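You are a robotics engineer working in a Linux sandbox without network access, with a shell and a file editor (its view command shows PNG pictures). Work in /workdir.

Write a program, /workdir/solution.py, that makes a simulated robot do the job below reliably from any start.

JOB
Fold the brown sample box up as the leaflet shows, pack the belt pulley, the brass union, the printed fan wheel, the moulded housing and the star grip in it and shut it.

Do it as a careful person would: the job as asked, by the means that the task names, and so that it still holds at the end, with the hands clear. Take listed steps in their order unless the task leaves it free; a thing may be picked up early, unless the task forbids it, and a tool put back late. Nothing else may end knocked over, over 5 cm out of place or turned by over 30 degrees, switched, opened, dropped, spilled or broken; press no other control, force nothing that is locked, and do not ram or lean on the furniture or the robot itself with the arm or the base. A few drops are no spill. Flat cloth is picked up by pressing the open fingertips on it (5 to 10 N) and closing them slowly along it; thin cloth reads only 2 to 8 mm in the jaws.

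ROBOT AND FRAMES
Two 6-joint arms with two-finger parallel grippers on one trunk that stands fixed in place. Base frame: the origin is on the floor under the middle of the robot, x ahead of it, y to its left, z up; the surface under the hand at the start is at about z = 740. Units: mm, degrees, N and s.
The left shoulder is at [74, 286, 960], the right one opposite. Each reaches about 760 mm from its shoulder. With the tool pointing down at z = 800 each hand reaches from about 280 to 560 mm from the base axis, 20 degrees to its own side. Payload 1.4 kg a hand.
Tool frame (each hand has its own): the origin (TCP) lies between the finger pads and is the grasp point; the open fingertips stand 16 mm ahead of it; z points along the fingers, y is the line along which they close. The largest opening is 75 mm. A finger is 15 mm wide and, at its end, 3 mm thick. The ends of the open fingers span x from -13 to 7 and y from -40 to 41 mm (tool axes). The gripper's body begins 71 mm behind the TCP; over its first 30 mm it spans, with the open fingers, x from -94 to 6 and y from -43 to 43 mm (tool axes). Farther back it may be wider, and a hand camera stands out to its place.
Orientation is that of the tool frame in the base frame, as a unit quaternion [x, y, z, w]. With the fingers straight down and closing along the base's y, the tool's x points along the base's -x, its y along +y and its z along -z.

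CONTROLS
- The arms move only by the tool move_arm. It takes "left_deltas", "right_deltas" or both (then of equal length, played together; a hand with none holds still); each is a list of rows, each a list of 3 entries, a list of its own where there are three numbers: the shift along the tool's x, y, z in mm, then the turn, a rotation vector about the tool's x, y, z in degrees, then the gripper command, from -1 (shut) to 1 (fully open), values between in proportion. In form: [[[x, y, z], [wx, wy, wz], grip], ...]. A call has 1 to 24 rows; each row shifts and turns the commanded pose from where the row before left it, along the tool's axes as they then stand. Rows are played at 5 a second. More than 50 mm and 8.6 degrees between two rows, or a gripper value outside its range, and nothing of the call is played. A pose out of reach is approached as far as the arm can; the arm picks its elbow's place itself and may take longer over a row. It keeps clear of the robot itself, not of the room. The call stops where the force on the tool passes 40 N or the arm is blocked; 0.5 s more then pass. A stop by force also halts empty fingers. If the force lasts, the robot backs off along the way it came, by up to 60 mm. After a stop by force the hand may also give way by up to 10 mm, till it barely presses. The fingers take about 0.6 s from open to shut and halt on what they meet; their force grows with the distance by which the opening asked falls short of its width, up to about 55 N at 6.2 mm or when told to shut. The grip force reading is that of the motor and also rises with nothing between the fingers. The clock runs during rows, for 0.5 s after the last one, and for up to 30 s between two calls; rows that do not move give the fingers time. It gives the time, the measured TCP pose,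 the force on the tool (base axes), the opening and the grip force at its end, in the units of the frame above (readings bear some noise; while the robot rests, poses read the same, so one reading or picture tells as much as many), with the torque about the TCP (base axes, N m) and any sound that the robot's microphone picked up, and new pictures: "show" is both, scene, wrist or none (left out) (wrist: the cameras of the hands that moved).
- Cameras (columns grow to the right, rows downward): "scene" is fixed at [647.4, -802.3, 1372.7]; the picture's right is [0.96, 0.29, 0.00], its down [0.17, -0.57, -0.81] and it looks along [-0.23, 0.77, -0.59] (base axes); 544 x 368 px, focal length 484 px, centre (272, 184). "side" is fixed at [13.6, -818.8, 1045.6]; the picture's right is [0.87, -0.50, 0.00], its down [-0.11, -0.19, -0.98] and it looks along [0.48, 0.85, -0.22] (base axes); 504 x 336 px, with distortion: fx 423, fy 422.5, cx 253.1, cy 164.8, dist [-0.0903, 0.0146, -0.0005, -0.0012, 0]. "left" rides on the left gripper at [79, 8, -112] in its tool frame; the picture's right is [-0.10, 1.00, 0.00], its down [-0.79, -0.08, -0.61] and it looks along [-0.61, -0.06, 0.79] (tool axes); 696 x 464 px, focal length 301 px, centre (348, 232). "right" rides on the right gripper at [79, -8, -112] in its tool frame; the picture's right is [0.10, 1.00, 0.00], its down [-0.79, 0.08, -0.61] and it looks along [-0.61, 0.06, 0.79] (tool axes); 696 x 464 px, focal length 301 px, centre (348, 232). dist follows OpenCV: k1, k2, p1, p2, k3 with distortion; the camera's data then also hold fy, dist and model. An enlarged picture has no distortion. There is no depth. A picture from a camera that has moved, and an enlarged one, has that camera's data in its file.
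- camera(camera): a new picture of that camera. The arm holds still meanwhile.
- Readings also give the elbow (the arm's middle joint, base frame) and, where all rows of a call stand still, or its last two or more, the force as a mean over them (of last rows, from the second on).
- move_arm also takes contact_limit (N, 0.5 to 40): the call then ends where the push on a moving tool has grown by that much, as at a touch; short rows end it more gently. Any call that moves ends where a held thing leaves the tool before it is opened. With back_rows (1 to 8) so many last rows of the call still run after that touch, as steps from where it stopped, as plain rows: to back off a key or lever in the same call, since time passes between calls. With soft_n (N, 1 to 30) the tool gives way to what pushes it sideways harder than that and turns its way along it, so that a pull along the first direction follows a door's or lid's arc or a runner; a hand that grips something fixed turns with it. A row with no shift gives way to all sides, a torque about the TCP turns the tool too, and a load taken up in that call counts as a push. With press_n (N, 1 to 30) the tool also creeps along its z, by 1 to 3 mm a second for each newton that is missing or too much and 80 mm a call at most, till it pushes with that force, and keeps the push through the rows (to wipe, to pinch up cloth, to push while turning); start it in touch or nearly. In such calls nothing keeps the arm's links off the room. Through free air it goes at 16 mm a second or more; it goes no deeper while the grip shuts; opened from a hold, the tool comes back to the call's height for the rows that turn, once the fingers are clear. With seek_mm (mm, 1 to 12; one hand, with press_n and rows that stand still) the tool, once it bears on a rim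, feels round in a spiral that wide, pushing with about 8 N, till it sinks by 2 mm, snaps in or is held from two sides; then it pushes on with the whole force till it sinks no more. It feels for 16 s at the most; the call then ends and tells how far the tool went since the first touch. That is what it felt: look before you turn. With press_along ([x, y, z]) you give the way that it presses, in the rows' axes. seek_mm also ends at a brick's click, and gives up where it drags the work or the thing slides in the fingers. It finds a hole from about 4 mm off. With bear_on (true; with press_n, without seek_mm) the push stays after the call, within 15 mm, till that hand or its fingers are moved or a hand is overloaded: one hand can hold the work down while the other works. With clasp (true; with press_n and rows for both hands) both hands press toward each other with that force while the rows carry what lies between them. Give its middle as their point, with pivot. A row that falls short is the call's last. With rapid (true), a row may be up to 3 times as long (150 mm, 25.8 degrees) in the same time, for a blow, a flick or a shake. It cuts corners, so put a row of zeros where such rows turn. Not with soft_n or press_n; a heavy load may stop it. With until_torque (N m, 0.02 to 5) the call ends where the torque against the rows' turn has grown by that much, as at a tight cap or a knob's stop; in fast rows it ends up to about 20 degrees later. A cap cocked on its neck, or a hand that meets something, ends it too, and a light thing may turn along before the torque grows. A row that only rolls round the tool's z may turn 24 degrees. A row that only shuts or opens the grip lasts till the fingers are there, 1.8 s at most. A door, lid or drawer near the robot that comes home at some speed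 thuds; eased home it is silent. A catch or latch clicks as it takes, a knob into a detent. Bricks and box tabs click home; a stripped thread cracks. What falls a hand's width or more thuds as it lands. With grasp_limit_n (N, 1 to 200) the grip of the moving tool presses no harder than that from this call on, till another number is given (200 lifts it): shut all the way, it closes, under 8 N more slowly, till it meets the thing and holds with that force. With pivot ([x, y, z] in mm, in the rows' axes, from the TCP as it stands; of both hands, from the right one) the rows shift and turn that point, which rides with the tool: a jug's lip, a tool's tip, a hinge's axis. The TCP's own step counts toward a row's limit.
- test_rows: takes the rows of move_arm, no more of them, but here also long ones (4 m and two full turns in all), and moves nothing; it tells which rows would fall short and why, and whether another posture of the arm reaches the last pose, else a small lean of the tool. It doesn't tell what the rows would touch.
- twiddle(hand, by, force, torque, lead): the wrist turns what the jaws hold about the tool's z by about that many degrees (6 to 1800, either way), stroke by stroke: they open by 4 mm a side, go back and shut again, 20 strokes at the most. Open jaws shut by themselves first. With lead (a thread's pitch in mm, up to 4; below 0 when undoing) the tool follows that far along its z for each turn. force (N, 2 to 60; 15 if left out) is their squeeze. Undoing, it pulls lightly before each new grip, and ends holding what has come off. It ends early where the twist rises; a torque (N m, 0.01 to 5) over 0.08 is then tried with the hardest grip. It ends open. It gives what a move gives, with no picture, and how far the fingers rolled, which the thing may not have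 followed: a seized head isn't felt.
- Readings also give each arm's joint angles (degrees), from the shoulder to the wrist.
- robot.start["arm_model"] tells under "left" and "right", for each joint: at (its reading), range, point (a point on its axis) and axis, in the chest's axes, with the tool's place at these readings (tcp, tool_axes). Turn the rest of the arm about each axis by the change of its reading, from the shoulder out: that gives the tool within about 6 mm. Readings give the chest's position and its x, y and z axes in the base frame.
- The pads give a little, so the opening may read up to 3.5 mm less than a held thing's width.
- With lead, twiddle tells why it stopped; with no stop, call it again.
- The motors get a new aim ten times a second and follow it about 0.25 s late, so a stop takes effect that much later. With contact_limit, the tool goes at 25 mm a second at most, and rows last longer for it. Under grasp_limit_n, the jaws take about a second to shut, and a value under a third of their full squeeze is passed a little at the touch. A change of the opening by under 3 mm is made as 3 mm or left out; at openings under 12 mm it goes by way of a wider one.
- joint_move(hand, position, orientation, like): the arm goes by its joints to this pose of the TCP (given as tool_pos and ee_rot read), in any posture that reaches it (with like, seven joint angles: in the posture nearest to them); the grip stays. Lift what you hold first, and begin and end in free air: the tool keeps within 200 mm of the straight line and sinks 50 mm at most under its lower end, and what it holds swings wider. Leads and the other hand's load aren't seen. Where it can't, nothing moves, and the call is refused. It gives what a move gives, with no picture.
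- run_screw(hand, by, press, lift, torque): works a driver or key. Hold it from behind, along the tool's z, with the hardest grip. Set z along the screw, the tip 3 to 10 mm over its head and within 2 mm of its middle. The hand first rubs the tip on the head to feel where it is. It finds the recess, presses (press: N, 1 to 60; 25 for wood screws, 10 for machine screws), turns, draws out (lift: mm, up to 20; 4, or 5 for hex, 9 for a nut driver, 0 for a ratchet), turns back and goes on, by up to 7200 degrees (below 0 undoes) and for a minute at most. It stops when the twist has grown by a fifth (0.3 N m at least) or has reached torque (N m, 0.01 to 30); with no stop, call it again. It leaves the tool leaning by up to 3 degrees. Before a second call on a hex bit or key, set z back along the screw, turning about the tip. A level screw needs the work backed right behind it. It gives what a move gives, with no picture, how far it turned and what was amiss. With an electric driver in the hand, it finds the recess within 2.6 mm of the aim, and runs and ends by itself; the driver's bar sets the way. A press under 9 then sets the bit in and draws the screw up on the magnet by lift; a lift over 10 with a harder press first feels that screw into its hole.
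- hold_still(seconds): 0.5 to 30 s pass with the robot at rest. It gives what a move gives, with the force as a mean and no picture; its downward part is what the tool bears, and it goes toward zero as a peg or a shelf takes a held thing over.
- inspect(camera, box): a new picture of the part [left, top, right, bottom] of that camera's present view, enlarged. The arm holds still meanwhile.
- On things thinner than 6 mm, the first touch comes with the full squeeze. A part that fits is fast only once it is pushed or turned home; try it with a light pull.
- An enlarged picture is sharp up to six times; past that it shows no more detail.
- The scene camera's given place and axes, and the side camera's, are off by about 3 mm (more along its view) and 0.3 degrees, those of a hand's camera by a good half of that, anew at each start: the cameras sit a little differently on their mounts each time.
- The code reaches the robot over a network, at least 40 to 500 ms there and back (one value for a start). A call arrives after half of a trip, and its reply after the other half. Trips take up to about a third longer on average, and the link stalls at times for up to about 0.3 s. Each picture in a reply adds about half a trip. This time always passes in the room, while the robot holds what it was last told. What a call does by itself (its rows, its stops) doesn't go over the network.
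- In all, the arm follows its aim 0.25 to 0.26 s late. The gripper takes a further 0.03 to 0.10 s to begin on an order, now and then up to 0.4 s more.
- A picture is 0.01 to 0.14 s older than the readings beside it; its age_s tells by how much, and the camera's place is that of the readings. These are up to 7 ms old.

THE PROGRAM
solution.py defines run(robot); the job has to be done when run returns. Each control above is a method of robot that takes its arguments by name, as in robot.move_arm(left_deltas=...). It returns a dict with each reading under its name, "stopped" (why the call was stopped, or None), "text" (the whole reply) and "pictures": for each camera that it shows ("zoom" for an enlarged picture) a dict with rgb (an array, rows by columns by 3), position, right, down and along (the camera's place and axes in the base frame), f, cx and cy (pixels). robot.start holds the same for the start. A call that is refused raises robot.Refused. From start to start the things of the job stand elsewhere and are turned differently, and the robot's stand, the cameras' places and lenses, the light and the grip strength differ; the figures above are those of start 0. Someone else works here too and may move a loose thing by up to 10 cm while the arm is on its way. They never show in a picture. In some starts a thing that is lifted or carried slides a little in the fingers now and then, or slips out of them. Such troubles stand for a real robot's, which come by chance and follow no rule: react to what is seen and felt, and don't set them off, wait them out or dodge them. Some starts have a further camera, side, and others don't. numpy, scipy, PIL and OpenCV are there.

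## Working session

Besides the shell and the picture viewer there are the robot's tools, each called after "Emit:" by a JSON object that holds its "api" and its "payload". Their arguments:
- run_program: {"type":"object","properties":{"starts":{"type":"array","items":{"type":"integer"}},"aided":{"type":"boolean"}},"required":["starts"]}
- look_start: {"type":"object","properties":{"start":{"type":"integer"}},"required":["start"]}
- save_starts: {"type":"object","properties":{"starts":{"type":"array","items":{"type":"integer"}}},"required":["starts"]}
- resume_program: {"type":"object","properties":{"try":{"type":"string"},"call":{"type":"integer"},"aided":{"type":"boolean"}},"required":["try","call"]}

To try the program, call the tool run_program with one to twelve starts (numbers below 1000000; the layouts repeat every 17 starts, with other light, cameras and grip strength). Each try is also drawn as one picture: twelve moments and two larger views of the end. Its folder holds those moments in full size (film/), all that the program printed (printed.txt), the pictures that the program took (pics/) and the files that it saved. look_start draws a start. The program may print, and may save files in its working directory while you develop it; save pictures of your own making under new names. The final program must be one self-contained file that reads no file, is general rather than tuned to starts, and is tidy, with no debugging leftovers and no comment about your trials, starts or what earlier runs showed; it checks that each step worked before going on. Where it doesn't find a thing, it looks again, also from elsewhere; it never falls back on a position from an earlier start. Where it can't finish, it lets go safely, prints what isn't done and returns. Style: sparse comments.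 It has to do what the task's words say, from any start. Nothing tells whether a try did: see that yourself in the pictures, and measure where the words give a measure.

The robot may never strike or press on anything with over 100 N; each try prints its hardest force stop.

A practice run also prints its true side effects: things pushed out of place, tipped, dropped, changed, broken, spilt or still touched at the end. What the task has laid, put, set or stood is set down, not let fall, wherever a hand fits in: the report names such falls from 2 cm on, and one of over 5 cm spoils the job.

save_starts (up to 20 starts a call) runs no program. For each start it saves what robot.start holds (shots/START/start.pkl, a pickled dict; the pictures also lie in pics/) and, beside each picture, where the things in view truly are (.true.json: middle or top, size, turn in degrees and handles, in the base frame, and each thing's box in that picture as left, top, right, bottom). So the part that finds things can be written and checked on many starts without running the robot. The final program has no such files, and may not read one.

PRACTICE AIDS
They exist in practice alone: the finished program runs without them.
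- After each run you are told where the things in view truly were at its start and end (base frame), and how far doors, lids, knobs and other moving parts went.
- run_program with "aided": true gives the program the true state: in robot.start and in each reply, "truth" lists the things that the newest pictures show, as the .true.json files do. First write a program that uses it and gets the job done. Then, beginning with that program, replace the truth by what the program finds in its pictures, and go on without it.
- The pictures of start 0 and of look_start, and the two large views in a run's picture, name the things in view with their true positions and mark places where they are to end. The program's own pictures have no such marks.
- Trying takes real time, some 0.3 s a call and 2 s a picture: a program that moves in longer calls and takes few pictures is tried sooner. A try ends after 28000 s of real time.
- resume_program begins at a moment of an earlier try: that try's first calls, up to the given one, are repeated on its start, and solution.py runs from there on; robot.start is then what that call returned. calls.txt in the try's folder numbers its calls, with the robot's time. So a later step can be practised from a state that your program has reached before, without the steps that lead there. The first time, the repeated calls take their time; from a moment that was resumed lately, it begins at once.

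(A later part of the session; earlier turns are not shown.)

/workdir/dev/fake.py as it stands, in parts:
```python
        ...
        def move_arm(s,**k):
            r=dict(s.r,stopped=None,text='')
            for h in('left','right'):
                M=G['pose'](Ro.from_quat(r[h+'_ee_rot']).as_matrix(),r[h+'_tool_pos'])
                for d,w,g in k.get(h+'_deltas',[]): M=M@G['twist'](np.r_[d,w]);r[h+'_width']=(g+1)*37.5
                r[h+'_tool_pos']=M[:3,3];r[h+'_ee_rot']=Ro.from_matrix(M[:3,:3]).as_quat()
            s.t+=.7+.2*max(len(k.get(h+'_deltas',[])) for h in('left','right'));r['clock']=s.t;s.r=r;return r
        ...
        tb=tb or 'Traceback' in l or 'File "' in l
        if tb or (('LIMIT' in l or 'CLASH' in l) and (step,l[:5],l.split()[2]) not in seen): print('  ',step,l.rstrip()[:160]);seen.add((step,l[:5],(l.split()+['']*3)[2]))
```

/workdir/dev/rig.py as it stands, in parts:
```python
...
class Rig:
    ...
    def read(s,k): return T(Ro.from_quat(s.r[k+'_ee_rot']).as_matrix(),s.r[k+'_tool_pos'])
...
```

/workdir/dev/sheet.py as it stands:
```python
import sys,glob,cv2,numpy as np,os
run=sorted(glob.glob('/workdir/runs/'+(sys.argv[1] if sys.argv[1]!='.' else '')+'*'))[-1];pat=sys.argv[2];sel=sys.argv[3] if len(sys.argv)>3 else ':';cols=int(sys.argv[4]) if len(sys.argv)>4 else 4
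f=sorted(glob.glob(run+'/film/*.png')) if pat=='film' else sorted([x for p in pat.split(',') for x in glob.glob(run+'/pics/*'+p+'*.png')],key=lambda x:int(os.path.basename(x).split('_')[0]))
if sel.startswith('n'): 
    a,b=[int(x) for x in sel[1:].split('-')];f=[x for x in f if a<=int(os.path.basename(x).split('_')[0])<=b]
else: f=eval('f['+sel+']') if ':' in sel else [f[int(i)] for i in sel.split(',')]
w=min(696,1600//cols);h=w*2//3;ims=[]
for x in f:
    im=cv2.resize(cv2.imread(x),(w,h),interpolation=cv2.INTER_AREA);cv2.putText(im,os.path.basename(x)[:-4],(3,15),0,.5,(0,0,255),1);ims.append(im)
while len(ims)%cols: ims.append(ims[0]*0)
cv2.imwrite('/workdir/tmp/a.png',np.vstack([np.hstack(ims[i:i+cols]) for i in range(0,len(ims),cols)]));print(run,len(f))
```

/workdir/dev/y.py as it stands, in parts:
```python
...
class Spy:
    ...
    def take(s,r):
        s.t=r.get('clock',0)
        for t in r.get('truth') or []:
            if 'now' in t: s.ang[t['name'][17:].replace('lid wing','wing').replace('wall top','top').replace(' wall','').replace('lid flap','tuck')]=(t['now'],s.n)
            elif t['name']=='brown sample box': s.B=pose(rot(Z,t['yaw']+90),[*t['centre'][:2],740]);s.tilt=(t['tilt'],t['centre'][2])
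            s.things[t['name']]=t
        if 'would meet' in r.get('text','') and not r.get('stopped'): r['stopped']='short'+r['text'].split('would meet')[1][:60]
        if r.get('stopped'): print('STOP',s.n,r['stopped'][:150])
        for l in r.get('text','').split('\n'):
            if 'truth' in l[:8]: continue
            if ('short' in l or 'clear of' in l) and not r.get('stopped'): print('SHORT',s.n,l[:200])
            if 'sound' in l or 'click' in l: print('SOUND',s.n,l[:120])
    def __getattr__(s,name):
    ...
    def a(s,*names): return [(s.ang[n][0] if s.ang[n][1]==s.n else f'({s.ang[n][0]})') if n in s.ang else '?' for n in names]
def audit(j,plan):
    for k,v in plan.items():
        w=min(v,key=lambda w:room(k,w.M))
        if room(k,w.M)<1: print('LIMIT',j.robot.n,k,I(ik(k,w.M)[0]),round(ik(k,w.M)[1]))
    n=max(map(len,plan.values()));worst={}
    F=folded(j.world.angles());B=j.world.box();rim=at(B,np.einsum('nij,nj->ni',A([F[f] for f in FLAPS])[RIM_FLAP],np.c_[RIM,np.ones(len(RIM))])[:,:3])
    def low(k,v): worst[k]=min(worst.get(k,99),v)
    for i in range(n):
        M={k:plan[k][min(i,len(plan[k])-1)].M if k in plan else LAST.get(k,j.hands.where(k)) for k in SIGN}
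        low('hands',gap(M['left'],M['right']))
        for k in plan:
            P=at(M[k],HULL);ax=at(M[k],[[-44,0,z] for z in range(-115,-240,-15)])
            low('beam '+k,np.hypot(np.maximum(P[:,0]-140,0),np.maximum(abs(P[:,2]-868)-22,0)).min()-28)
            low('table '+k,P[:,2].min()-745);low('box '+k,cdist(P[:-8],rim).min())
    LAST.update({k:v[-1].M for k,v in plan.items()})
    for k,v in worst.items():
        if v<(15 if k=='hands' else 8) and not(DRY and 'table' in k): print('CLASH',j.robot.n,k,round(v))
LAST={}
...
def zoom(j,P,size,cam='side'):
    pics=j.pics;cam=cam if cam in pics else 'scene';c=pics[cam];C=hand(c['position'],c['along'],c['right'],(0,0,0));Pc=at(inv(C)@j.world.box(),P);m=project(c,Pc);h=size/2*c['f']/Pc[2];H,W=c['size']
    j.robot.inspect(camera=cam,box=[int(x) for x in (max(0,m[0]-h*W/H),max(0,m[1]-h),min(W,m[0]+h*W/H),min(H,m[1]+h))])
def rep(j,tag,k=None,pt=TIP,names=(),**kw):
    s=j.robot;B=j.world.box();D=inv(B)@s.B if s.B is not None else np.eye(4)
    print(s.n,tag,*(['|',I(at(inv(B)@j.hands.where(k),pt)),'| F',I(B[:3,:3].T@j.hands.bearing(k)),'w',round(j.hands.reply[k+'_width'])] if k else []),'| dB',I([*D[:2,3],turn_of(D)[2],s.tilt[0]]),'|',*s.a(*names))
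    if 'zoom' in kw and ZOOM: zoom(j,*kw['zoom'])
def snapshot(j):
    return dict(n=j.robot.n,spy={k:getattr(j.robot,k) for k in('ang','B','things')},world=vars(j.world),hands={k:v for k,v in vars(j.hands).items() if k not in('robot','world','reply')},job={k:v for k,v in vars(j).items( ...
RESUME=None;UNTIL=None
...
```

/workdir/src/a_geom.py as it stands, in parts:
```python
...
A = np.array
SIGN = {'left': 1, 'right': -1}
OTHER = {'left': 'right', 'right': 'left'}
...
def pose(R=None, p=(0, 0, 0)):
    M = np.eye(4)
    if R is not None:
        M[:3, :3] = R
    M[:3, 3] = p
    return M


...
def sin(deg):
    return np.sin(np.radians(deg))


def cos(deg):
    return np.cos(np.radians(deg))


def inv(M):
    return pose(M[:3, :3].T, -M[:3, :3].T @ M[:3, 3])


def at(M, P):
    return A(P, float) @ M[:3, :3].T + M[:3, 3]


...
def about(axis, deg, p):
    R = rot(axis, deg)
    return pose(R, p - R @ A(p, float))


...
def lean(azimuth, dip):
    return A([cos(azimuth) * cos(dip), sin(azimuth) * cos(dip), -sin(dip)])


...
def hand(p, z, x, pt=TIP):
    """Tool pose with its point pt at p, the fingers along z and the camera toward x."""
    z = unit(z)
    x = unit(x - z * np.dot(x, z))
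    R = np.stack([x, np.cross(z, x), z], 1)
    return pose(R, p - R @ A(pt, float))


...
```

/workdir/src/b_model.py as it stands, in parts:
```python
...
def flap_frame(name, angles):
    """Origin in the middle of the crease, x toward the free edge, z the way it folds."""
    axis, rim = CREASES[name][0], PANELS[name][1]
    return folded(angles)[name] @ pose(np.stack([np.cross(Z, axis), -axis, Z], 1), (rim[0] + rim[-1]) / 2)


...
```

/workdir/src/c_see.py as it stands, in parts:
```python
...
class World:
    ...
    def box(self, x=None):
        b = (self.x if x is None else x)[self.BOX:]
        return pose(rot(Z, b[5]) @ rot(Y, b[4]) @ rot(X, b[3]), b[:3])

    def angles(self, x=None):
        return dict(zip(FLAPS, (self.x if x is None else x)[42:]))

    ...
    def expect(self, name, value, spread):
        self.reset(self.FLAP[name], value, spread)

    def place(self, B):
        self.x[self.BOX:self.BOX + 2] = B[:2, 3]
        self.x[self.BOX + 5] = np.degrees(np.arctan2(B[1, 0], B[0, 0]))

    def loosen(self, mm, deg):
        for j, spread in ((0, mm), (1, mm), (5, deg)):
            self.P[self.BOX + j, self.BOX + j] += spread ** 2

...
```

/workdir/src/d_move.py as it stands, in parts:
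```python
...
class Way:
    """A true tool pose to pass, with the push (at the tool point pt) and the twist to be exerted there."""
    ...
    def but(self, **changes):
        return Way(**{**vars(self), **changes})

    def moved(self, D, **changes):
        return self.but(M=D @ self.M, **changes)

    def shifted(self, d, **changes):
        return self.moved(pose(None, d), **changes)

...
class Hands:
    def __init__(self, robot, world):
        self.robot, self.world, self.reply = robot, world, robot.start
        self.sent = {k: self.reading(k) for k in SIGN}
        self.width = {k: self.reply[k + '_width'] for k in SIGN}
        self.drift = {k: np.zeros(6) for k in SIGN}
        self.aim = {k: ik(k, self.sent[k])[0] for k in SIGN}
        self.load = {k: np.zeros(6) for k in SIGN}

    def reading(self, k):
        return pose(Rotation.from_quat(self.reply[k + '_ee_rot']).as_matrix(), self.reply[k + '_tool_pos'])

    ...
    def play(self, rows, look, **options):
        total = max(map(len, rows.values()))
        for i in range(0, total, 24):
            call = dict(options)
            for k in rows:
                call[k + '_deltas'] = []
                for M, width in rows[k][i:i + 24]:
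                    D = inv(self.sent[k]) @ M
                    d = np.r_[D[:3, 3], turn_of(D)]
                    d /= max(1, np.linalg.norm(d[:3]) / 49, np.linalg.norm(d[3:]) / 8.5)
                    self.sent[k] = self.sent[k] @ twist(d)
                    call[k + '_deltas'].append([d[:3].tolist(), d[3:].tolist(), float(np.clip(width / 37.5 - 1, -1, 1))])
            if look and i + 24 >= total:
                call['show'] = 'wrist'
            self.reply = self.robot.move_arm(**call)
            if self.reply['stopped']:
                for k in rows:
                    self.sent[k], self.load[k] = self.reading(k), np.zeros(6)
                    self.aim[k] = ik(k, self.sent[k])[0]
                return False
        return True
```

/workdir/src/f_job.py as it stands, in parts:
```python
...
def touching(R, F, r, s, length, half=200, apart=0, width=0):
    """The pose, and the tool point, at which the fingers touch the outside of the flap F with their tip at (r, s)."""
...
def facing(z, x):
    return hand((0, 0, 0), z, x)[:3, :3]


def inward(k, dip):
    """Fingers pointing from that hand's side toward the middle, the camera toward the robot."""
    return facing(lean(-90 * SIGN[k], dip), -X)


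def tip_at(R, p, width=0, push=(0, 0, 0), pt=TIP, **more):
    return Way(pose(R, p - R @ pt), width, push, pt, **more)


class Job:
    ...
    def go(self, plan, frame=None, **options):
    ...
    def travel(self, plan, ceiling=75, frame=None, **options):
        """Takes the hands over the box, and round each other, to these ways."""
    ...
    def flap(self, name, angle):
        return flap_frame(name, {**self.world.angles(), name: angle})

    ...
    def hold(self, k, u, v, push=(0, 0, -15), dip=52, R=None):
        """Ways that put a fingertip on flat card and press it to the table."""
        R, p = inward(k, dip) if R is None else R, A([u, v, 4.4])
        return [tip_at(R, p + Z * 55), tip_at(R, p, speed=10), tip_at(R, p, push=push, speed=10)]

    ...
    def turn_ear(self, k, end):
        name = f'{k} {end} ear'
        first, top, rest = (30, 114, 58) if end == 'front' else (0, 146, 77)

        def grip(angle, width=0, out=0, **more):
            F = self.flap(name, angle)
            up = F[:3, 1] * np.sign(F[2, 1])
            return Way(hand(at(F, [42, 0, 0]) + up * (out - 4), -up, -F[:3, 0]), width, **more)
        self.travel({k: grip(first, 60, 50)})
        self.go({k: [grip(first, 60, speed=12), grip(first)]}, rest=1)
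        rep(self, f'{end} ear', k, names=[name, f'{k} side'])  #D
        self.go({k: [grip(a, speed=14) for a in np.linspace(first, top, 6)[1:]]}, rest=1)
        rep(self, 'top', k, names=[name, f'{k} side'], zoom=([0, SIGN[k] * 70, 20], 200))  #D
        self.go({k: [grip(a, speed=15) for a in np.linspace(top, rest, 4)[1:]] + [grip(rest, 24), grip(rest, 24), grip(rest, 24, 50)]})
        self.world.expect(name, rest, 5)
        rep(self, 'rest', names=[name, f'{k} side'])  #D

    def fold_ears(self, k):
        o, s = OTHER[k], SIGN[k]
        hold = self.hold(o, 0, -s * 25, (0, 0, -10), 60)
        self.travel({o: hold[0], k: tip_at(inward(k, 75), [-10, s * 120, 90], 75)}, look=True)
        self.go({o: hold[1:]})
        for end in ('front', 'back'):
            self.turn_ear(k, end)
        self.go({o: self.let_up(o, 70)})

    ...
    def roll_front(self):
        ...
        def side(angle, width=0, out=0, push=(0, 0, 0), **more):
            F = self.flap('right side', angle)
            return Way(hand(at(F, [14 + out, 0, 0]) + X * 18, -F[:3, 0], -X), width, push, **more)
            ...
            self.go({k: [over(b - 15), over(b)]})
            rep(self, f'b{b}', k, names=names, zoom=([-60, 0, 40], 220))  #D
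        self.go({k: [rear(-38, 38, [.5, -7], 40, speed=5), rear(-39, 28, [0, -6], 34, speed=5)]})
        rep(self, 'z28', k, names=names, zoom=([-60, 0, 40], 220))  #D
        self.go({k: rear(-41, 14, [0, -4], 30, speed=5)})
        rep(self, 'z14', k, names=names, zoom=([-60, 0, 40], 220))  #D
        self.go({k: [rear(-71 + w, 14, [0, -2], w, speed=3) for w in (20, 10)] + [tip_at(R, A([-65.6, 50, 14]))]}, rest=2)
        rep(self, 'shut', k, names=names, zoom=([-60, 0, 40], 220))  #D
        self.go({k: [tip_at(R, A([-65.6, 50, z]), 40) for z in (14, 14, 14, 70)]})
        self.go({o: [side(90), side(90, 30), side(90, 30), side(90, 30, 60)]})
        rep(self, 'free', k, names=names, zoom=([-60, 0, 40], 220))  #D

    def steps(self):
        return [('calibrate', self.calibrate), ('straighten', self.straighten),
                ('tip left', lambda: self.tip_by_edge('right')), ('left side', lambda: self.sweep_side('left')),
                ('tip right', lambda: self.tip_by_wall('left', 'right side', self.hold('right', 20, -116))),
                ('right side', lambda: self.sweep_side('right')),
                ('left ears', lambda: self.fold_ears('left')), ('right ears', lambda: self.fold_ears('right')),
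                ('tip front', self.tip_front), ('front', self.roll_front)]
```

```bash
cd /workdir && python3 - <<'E'
s=open('src/d_move.py').read()
s=s.replace("""        self.load = {k: np.zeros(6) for k in SIGN}

    def reading""","""        self.load = {k: np.zeros(6) for k in SIGN}
        self.clicks = 0

    def reading""")
s=s.replace("""            self.reply = self.robot.move_arm(**call)
""","""            self.reply = self.robot.move_arm(**call)
            self.clicks += str(self.reply.get('heard')).count('click')
""")
open('src/d_move.py','w').write(s)
s=open('dev/y.py').read()
s=s.replace("""    s=j.robot;B=j.world.box();D=inv(B)@s.B if s.B is not None else np.eye(4)
""","""    if 'zoom' in kw and ZOOM: zoom(j,*kw['zoom'])
    s=j.robot;B=j.world.box();D=inv(B)@s.B if s.B is not None else np.eye(4)
""").replace("""*s.a(*names))
    if 'zoom' in kw and ZOOM: zoom(j,*kw['zoom'])""","""*s.a(*names))""")
s=s.replace("if 'sound' in l or 'click' in l:","if l.startswith('heard'):")
open('dev/y.py','w').write(s)
s=open('src/f_job.py').read()
s=s.replace("first, top, rest = (30, 114, 58) if end == 'front' else (0, 146, 77)","first, top, rest = (30, 114, 58) if end == 'front' else (0, 138, 73)")
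s=s.replace("hold = self.hold(o, 0, -s * 25, (0, 0, -10), 60)","hold = self.hold(o, -20, -s * 25, (0, 0, -10), 60)")
s=s.replace("""        self.go({o: [side(90), side(90, 30), side(90, 30), side(90, 30, 60)]})
        rep(self, 'free', k, names=names, zoom=([-60, 0, 40], 220))  #D
""","""        self.go({o: [side(90), side(90, 30), side(90, 30), side(90, 30, 60)]})
        for name, angle in (('front', 89.6), ('top', 78), ('inner', 101)):
            self.world.expect(name, angle, 1)
        for name in ('left side', 'right side', 'left front ear', 'right front ear'):
            self.world.expect(name, 89.3, .7)
        self.world.loosen(6, 4)

    def overlook(self, *hands, u=0):
        self.travel({k: tip_at(facing(lean(-90 * SIGN[k], 78), [-1, .6 * SIGN[k], 0]), [u + 25, 105 * SIGN[k], 100], 75)
                     for k in hands or SIGN}, look=True)

    def seat_tabs(self):
        self.overlook()
        k, R = 'left', inward('left', 72)
        for v in (5, 45, -25):
            spot = A([-65.5, v, 51])
            self.travel({k: tip_at(R, spot + Z * 12), 'right': tip_at(inward('right', 75), [20, -150, 100], 75)})
            self.go({k: [tip_at(R, spot, push=-Z * f, speed=6) for f in (0, 8, 20)]}, rest=2)
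            rep(self, 'seat', k, names=['front', 'top', 'inner'])  #D
            self.go({k: [tip_at(R, spot, speed=8), tip_at(R, spot + Z * 12, speed=6), tip_at(R, spot + Z * 30)]})
            if self.hands.clicks >= 2:
                break
        self.world.expect('top', 85, 2)
        self.world.expect('inner', 94, 2)

    def clasp(self, k, width=0, out=0, push=(0, 0, 0), **more):
        \"\"\"A grip on the double front wall, the hand leaning out to its side.\"\"\"
        R = facing(lean(-90 * SIGN[k], 55), Y * SIGN[k])
        return tip_at(R, A([-65.6, 42 * SIGN[k], 24]) - R[:, 2] * out, width, push, **more)

    def take_hold(self, k, others={}):
        self.travel({k: self.clasp(k, 40, 50), **others})
        self.go({k: [self.clasp(k, 40, speed=15), self.clasp(k), self.clasp(k), self.clasp(k, push=(0, 0, -10))]})

    def let_go(self, k):
        self.go({k: [self.clasp(k), self.clasp(k, 36), self.clasp(k, 36), self.clasp(k, 36, 55)]})

    def squeeze_ear(self, k):
        \"\"\"Folds a back ear flat against its side wall, so that it springs back to square.\"\"\"
        s, name = SIGN[k], f'{k} back ear'

        def jaws(u, inner, outer=99, z=24, drag=0, **more):
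            return tip_at(inward(k, 90), [u + 5, s * (inner + outer) / 2, z], outer - inner, (-drag, 0, 0), **more)
        self.travel({k: jaws(98, 55, z=65)})
        self.go({k: [jaws(98, 55, speed=15), jaws(66, 55, drag=.5, speed=8), jaws(42, 56, 96, drag=1, speed=8),
                     jaws(32, 66, 93, drag=1, speed=5), jaws(30, 82.7, 92.7, drag=.5)]}, rest=2)
        rep(self, 'ear flat', k, names=[name], zoom=([50, s * 70, 20], 160))  #D
        self.go({k: [jaws(32, 66, 95), jaws(45, 55, speed=10), jaws(76, 55, speed=10), jaws(76, 55, z=70)]})
        self.world.expect(name, 90, 2)
        rep(self, 'ear rest', k, names=[name])  #D

    def square_ears(self):
        self.take_hold('right')
        self.squeeze_ear('left')
        self.let_go('right')
        self.take_hold('left', {'right': tip_at(inward('right', 85), [60, -110, 80], 45)})
        self.squeeze_ear('right')

    def raise_back(self):
        k, o = 'right', 'left'
        B = self.world.box()
        goal = pose(None, (335, *B[1:3, 3]))
        self.go({o: [self.clasp(o), self.clasp(o, speed=12).moved(inv(B) @ goal)]}, rest=1)
        self.world.place(goal)
        self.world.loosen(3, 2)
        self.overlook(k, u=60)
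        R = facing(lean(55, 38), -X)

        def behind(back, lid=0, force=0, gap=0, tilt=0, r=14, **more):
            F = about(Y, -tilt, [-70, 0, 0]) @ flap_frame('right wing', {**self.world.angles(), 'back': back, 'lid': lid, 'right wing': 0})
            M, pt = touching(R, F, r, 0, 38.4, apart=gap)
            return Way(M, 0, F[:3, 2] * force, pt, **more)
        under = behind(0, gap=14, tilt=14)
        self.travel({k: under.shifted([-10, -45, 30])})
        self.go({o: self.clasp(o, speed=6).moved(about(Y, -14, [-70, 0, 0]))})
        self.go({k: [under.shifted([-10, -45, 5], speed=12), under.but(speed=12)]})
        rep(self, 'under', k, names=['back', 'lid'], zoom=([120, 0, 40], 300))  #D
        self.go({o: [self.clasp(o, speed=6), self.clasp(o, push=(1, 0, -10))], k: behind(25, force=1.3, speed=8)})
        self.go({k: [behind(a, 7, 1.4, speed=12) for a in (40, 55, 70, 82, 90)]})
        rep(self, 'back up', k, names=['back', 'lid', 'right back ear', 'left back ear'], zoom=([80, 0, 80], 300))  #D
        self.go({k: [behind(90, a, 2.4, speed=8) for a in (20, 36)]}, rest=1)
        rep(self, 'lid over', k, names=['back', 'lid', 'right wing'], zoom=([80, 0, 80], 300))  #D
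        self.go({k: [behind(75, 25, speed=15), behind(48, 14, speed=15), behind(48, 14, gap=10), behind(48, 14, gap=10).shifted([0, -45, 20])]})
        self.world.expect('back', 48, 4)
        self.world.expect('lid', 14, 5)
        rep(self, 'rest', k, names=['back', 'lid', 'right wing'], zoom=([120, 0, 90], 220))  #D

    def on_flap(self, name, angle, r, s, rake, lift=0):
        \"\"\"The tool with its pads along a flap, coming from the free edge and by rake from the end where s grows.\"\"\"
        F = self.flap(name, angle)
        end = F[:3, 1] * np.sign(F[:3, 1] @ [0, .1, 1])
        return hand(at(F, [r, 0, lift]) + end * s, -F[:3, 0] * cos(rake) - end * sin(rake), -end)

    def turn_flap(self, k, name, s, rake, first, top, rest):
        def grip(angle, width=0, r=18, lift=0, **more):
            return Way(self.on_flap(name, angle, r, s, rake, lift), width, **more)
        centre = -30 * sin(first)
        self.travel({k: grip(first, 60, 60, centre)}, ceiling=110)
        self.go({k: [grip(first, 60, 18, centre, speed=12), grip(first, 30, 18, centre / 2), grip(first)]}, rest=2)
        rep(self, 'pinched', k, names=[name, 'back', 'lid'], zoom=([120, 0, 90], 260))  #D
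        self.go({k: [grip(a, speed=20) for a in np.linspace(first, top, 5)[1:]]}, rest=1)
        rep(self, 'turned', k, names=[name, 'back', 'lid'], zoom=([120, 0, 90], 260))  #D
        self.go({k: [grip(a, speed=20) for a in np.linspace(top, rest, 4)[1:]] + [grip(rest, 30), grip(rest, 30), grip(rest, 30, 60)]})
        self.world.expect(name, rest, 5)
        rep(self, 'rest', k, names=[name, 'back', 'lid'], zoom=([120, 0, 90], 220))  #D

    def fold_wing(self, k):
        o, s, name = OTHER[k], SIGN[k], f'{k} wing'
        self.overlook(k, u=90)
        self.turn_flap(k, name, 12, 15, 30, 120, 63)

        def jaws(r, upper=19, lower=-13, force=0, **more):
            return Way(self.on_flap(name, 10, r, 0, 25, (upper + lower) / 2), upper - lower, (0, -s * force, 0), **more)
        self.go({k: [Way(self.on_flap(name, 35, 62, 6, 20, 3), 32), jaws(45)]})
        self.go({o: self.clasp(o, push=(0, s * 2, -12)), k: [jaws(17, speed=10), jaws(8, force=1.5, speed=5), jaws(-4, force=4.5, speed=5)]})
        rep(self, 'hem a', k, names=[name, 'back', 'lid'], zoom=([120, 0, 90], 220))  #D
        self.go({k: [jaws(-12, 19, -3, 4.5, speed=4), jaws(-24, 17, -1.4, 4, speed=4)]})
        rep(self, 'hem b', k, names=[name, 'back', 'lid'], zoom=([120, 0, 90], 220))  #D
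        self.go({k: jaws(-24, 11, -1.4, 3)}, rest=2)
        rep(self, 'hem c', k, names=[name, 'back', 'lid'], zoom=([120, 0, 90], 220))  #D
        self.go({o: self.clasp(o, push=(0, 0, -10)), k: [jaws(-20, 20, -5, 1), jaws(-8, 24, -8, speed=8), jaws(12, 24, -8, speed=10), jaws(45, 24, -8)]})
        self.world.expect(name, 88, 4)
        rep(self, 'hem rest', k, names=[name, 'back', 'lid'], zoom=([120, 0, 90], 220))  #D

    def change_hold(self):
        self.let_go('left')
        self.take_hold('right', {'left': tip_at(inward('left', 78), [60, 140, 100], 75)})

    def fold_tuck(self):
        self.overlook('left', u=90)
        self.turn_flap('left', 'tuck', 40, 45, 30, 105, 55)
        self.let_go('right')
""")
s=s.replace("""('tip front', self.tip_front), ('front', self.roll_front)]""","""('tip front', self.tip_front), ('front', self.roll_front), ('tabs', self.seat_tabs),
                ('back ears', self.square_ears), ('back', self.raise_back), ('right wing', lambda: self.fold_wing('right')),
                ('change', self.change_hold), ('left wing', lambda: self.fold_wing('left')), ('tuck', self.fold_tuck)]""")
s=s.replace("""        self.go({k: [tip_at(R, A([-65.6, 50, z]), 40) for z in (14, 14, 14, 70)]})""","""        self.go({k: [tip_at(R, A([-65.6, 50, z]), 40) for z in (14, 14, 14, 70)]})""")
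open('src/f_job.py','w').write(s)
s=open('dev/fake.py').read()
s=s.replace("if tb or ((","if tb or (step not in os.environ.get('SKIP','').split(',') and (")
open('dev/fake.py','w').write(s)
E
dev/b && export SKIP="calibrate,straighten,right side,left ears,right ears,tip front" && python3 dev/fake.py 13 5 14
```

```text
layout 13 sim time 428
   back ears CLASH 111 hands 1
   right wing CLASH 141 hands 3
   left wing CLASH 161 hands 3
layout 5 sim time 430
   back ears CLASH 111 hands 1
   back ears LIMIT 120 right 28 78 14 89 90 28 -4
   right wing CLASH 141 hands 3
   left wing CLASH 161 hands 3
layout 14 sim time 435
   back ears CLASH 112 hands 1
   back ears LIMIT 114 left 30 78 14 88 90 30 -14
   right wing CLASH 142 hands 3
   left wing CLASH 162 hands 3
```

```bash
cd /workdir && python3 - <<'E'
s=open('src/f_job.py').read()
s=s.replace("""        R = facing(lean(-90 * SIGN[k], 55), Y * SIGN[k])
        return tip_at(R, A([-65.6, 42 * SIGN[k], 24]) - R[:, 2] * out, width, push, **more)""","""        R = facing(lean(-90 * SIGN[k], 48), Y * SIGN[k])
        return tip_at(R, A([-65.6, 54 * SIGN[k], 28 + out]), width, push, **more)""")
s=s.replace("self.clasp(k, 40, 50), **others","self.clasp(k, 40, 42), **others").replace("self.clasp(k, 36, 55)","self.clasp(k, 36, 45)")
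s=s.replace("""        self.take_hold('right')
        self.squeeze_ear('left')""","""        self.take_hold('right', {'left': tip_at(inward('left', 80), [30, 125, 95], 75)})
        B = self.world.box()
        goal = pose(None, (335, *B[1:3, 3]))
        self.go({'right': [self.clasp('right'), self.clasp('right', speed=12).moved(inv(B) @ goal)]}, rest=1)
        self.world.place(goal)
        self.world.loosen(3, 2)
        self.overlook('left', u=20)
        self.go({'right': self.clasp('right', push=(0, 0, -10))})
        self.squeeze_ear('left')""")
s=s.replace("""        B = self.world.box()
        goal = pose(None, (335, *B[1:3, 3]))
        self.go({o: [self.clasp(o), self.clasp(o, speed=12).moved(inv(B) @ goal)]}, rest=1)
        self.world.place(goal)
        self.world.loosen(3, 2)
        self.overlook(k, u=60)
""","""        self.overlook(k, u=60)
""")
s=s.replace("""{'right': tip_at(inward('right', 85), [60, -110, 80], 45)})
""","""{'right': tip_at(inward('right', 80), [30, -125, 95], 75)})
        self.overlook('right', u=20)
""")
open('src/f_job.py','w').write(s)
E
dev/b && export SKIP="calibrate,straighten,right side,left ears,right ears,tip front" && python3 dev/fake.py 13 5 14; dev/b from=033_start13:end:tabs until=back
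```

```text
layout 13 sim time 436
layout 5 sim time 438
layout 14 sim time 444
resume 033_start13 call 102
```

Emit:
{"api": "resume_program", "payload": {"try": "033_start13", "call": 102, "aided": true}}

```text
start 13: the program ran to its end; ended at 349 s after 25 calls; force stops 1, the hardest at 40 N; side effects: return box front is still touched; return box inner is still touched; picture: runs/035_start13/film.png
truly, at the start (base frame, mm): brown sample box middle [404.0, -59.0, 741.0], turned -89.0 degrees; belt pulley middle [320.0, 217.0, 748.0], turned -58.0 degrees; brown sample box inside top [406.0, -59.0, 743.0], turned -89.0 degrees; brass union middle [452.0, 261.0, 749.0], turned -21.0 degrees; printed fan wheel middle [285.0, -249.0, 749.0], turned -98.0 degrees; moulded housing middle [430.0, -262.0, 748.0], turned 105.0 degrees; star grip middle [356.0, -331.0, 749.0], turned -88.0 degrees; brown sample box right front ear middle [313.0, -175.0, 741.0], turned to -0.0 degrees (shut 90.0, open 0.0); brown sample box right side middle [407.0, -173.0, 741.0], turned to 0.0 degrees (shut 90.0, open 0.0); brown sample box left front ear middle [307.0, 53.0, 741.0], turned to -0.0 degrees (shut 90.0, open 0.0); brown sample box front wall middle [312.0, -61.0, 741.0], turned to -0.0 degrees (shut 90.0, open 0.0); brown sample box wall top middle [286.0, -62.0, 741.0], turned to -0.0 degrees (shut 90.0, open 0.0); brown sample box inner wall middle [261.0, -62.0, 741.0], turned to 0.0 degrees (shut 90.0, open 0.0); brown sample box right back ear middle [498.0, -170.0, 741.0], turned to 0.0 degrees (shut 90.0, open 0.0); brown sample box left side middle [401.0, 55.0, 741.0], turned to 0.0 degrees (shut 90.0, open 0.0); brown sample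 box back wall middle [496.0, -56.0, 741.0], turned to -0.0 degrees (shut 90.0, open 0.0)
truly, at the end (base frame, mm): brown sample box middle [337.0, -3.0, 757.0], turned -92.0 degrees; belt pulley middle [320.0, 217.0, 748.0], turned -58.0 degrees; brown sample box inside top [338.0, -3.0, 759.0], turned -92.0 degrees; brass union middle [452.0, 261.0, 749.0], turned -21.0 degrees; printed fan wheel middle [285.0, -249.0, 749.0], turned -98.0 degrees; moulded housing middle [430.0, -262.0, 748.0], turned 105.0 degrees; star grip middle [356.0, -331.0, 749.0], turned -88.0 degrees; brown sample box wall top middle [262.0, 0.0, 787.0], turned to 84.9 degrees (shut 90.0, open 0.0); brown sample box right lid wing middle [510.0, -112.0, 796.0], turned to 1.2 degrees (shut 90.0, open 0.0); brown sample box inner wall middle [270.0, -1.0, 766.0], turned to 95.7 degrees (shut 90.0, open 0.0); brown sample box front wall middle [264.0, -1.0, 764.0], turned to 89.5 degrees (shut 90.0, open 0.0); brown sample box left side middle [334.0, 89.0, 779.0], turned to 91.0 degrees (shut 90.0, open 0.0); brown sample box right front ear middle [266.0, -64.0, 764.0], turned to 89.6 degrees (shut 90.0, open 0.0); brown sample box left back ear middle [397.0, 61.0, 793.0], turned to 91.5 degrees (shut 90.0, open 0.0); brown sample box right back ear middle [393.0, -70.0, 793.0], turned to 91.0 degrees (shut 90.0, open 0.0); brown sample box lid middle [511.0, -8.0, 795.0], turned to 0.0 degrees (shut 90.0, open 0.0)
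truly, parts that move: brown sample box right front ear turns from 90 (shut) to 0 (open) degrees: -0 at the start, -0 to 89.6 on the way, 89.6 at the end; brown sample box right side turns from 90 (shut) to 0 (open) degrees: 0 at the start, 0 to 90.2 on the way, 90.2 at the end; brown sample box left front ear turns from 90 (shut) to 0 (open) degrees: -0 at the start, -0 to 89.6 on the way, 89.6 at the end; brown sample box front wall turns from 90 (shut) to 0 (open) degrees: -0 at the start, -0 to 90 on the way, 89.5 at the end; brown sample box wall top turns from 90 (shut) to 0 (open) degrees: -0 at the start, -0 to 85.3 on the way, 84.9 at the end; brown sample box inner wall turns from 90 (shut) to 0 (open) degrees: 0 at the start, 0 to 103.1 on the way, 95.7 at the end; brown sample box right back ear turns from 90 (shut) to 0 (open) degrees: 0 at the start, 0 to 171 on the way, 91 at the end; brown sample box left side turns from 90 (shut) to 0 (open) degrees: 0 at the start, 0 to 91.1 on the way, 91 at the end
```

```bash
cd /workdir && dev/lg | cut -c1-250; python3 dev/sheet.py . zoom,left,right -6: 3
```

```text
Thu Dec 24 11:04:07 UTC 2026
== runs/035_start13
# tabs 102 274
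SOUND 105 heard: click, click
105 seat | -66 5 50 | F -0 2 -19 w 0 | dB 10 2 -3 0 | 89.5 85.0 94.1
# back ears 106 290
114 ear flat | 33 89 23 | F -2 1 1 w 10 | dB 6 -2 -2 0 | 170.8
115 ear rest | 79 75 67 | F 7 -4 1 w 44 | dB 6 -1 -2 0 | 91.6
122 ear flat | 35 -85 22 | F -1 -1 1 w 9 | dB 4 1 -0 0 | 171.0
123 ear rest | 83 -76 68 | F -5 -4 2 w 44 | dB 4 1 -0 0 | 91.0
# back 123 338
CLASH 126 table right 7
STOP 127 stopped in row 7 (right hand): the force on the tool passed its limit at 40 N (the readings are from after the stop); the commanded pose is now the me
Traceback (most recent call last):
  File "solution.py", line 1042, in run
    marks[n]=pickle.dumps(snapshot(j));print('#',n,spy.n,round(spy.t));f()
                                                                       ~^^
  File "solution.py", line 897, in raise_back
    self.go({k: [under.shifted([-10, -45, 5], speed=12), under.but(speed=12)]})
    ~~~~~~~^^^^^^^^^^^^^^^^^^^^^^^^^^^^^^^^^^^^^^^^^^^^^^^^^^^^^^^^^^^^^^^^^^^^
  File "solution.py", line 585, in go
    raise Failed('the arm was stopped')
<run_path>.Failed: the arm was stopped

/workdir/runs/035_start13 6
```

View /workdir/tmp/a.png

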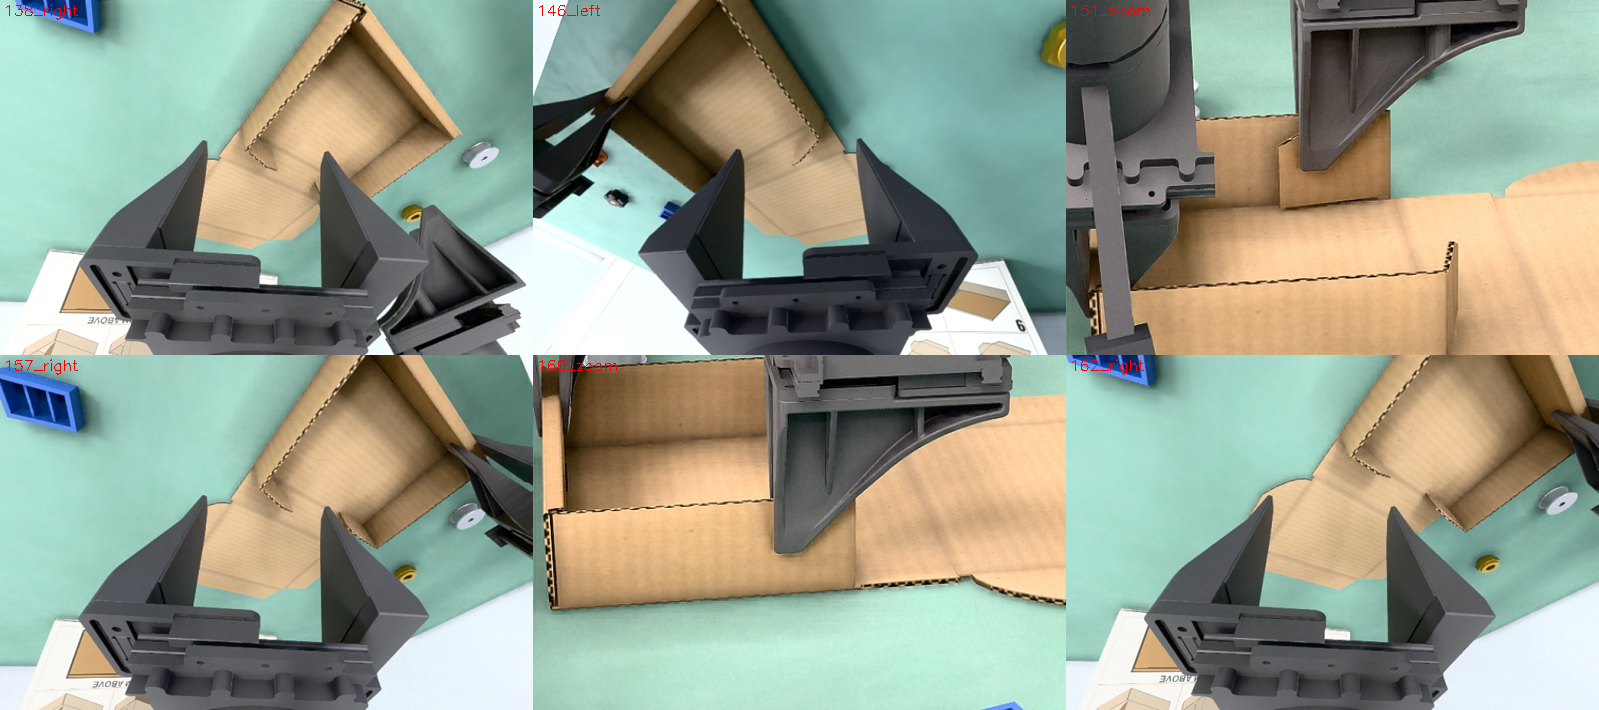

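```bash
cd /workdir && sed -i "s/R = facing(lean(55, 38), -X)/R = facing(lean(55, 38), lean(145, 0))/" src/f_job.py && sed -i "s/if v<(15 if k=='hands' else 8) and not(DRY and 'table' in k)/if v<(15 if k=='hands' else 18 if 'table' in k else 8)/" dev/y.py && dev/b && export SKIP="calibrate,straighten,right side,left ears,right ears,tip front" && python3 dev/fake.py 13 5 14; dev/b from=035_start13:back until="right wing"
```

```text
layout 13 sim time 437
   back CLASH 131 table right 9
layout 5 sim time 438
   back CLASH 131 table right 9
layout 14 sim time 444
   back CLASH 132 table right 9
resume 035_start13 call 123
```

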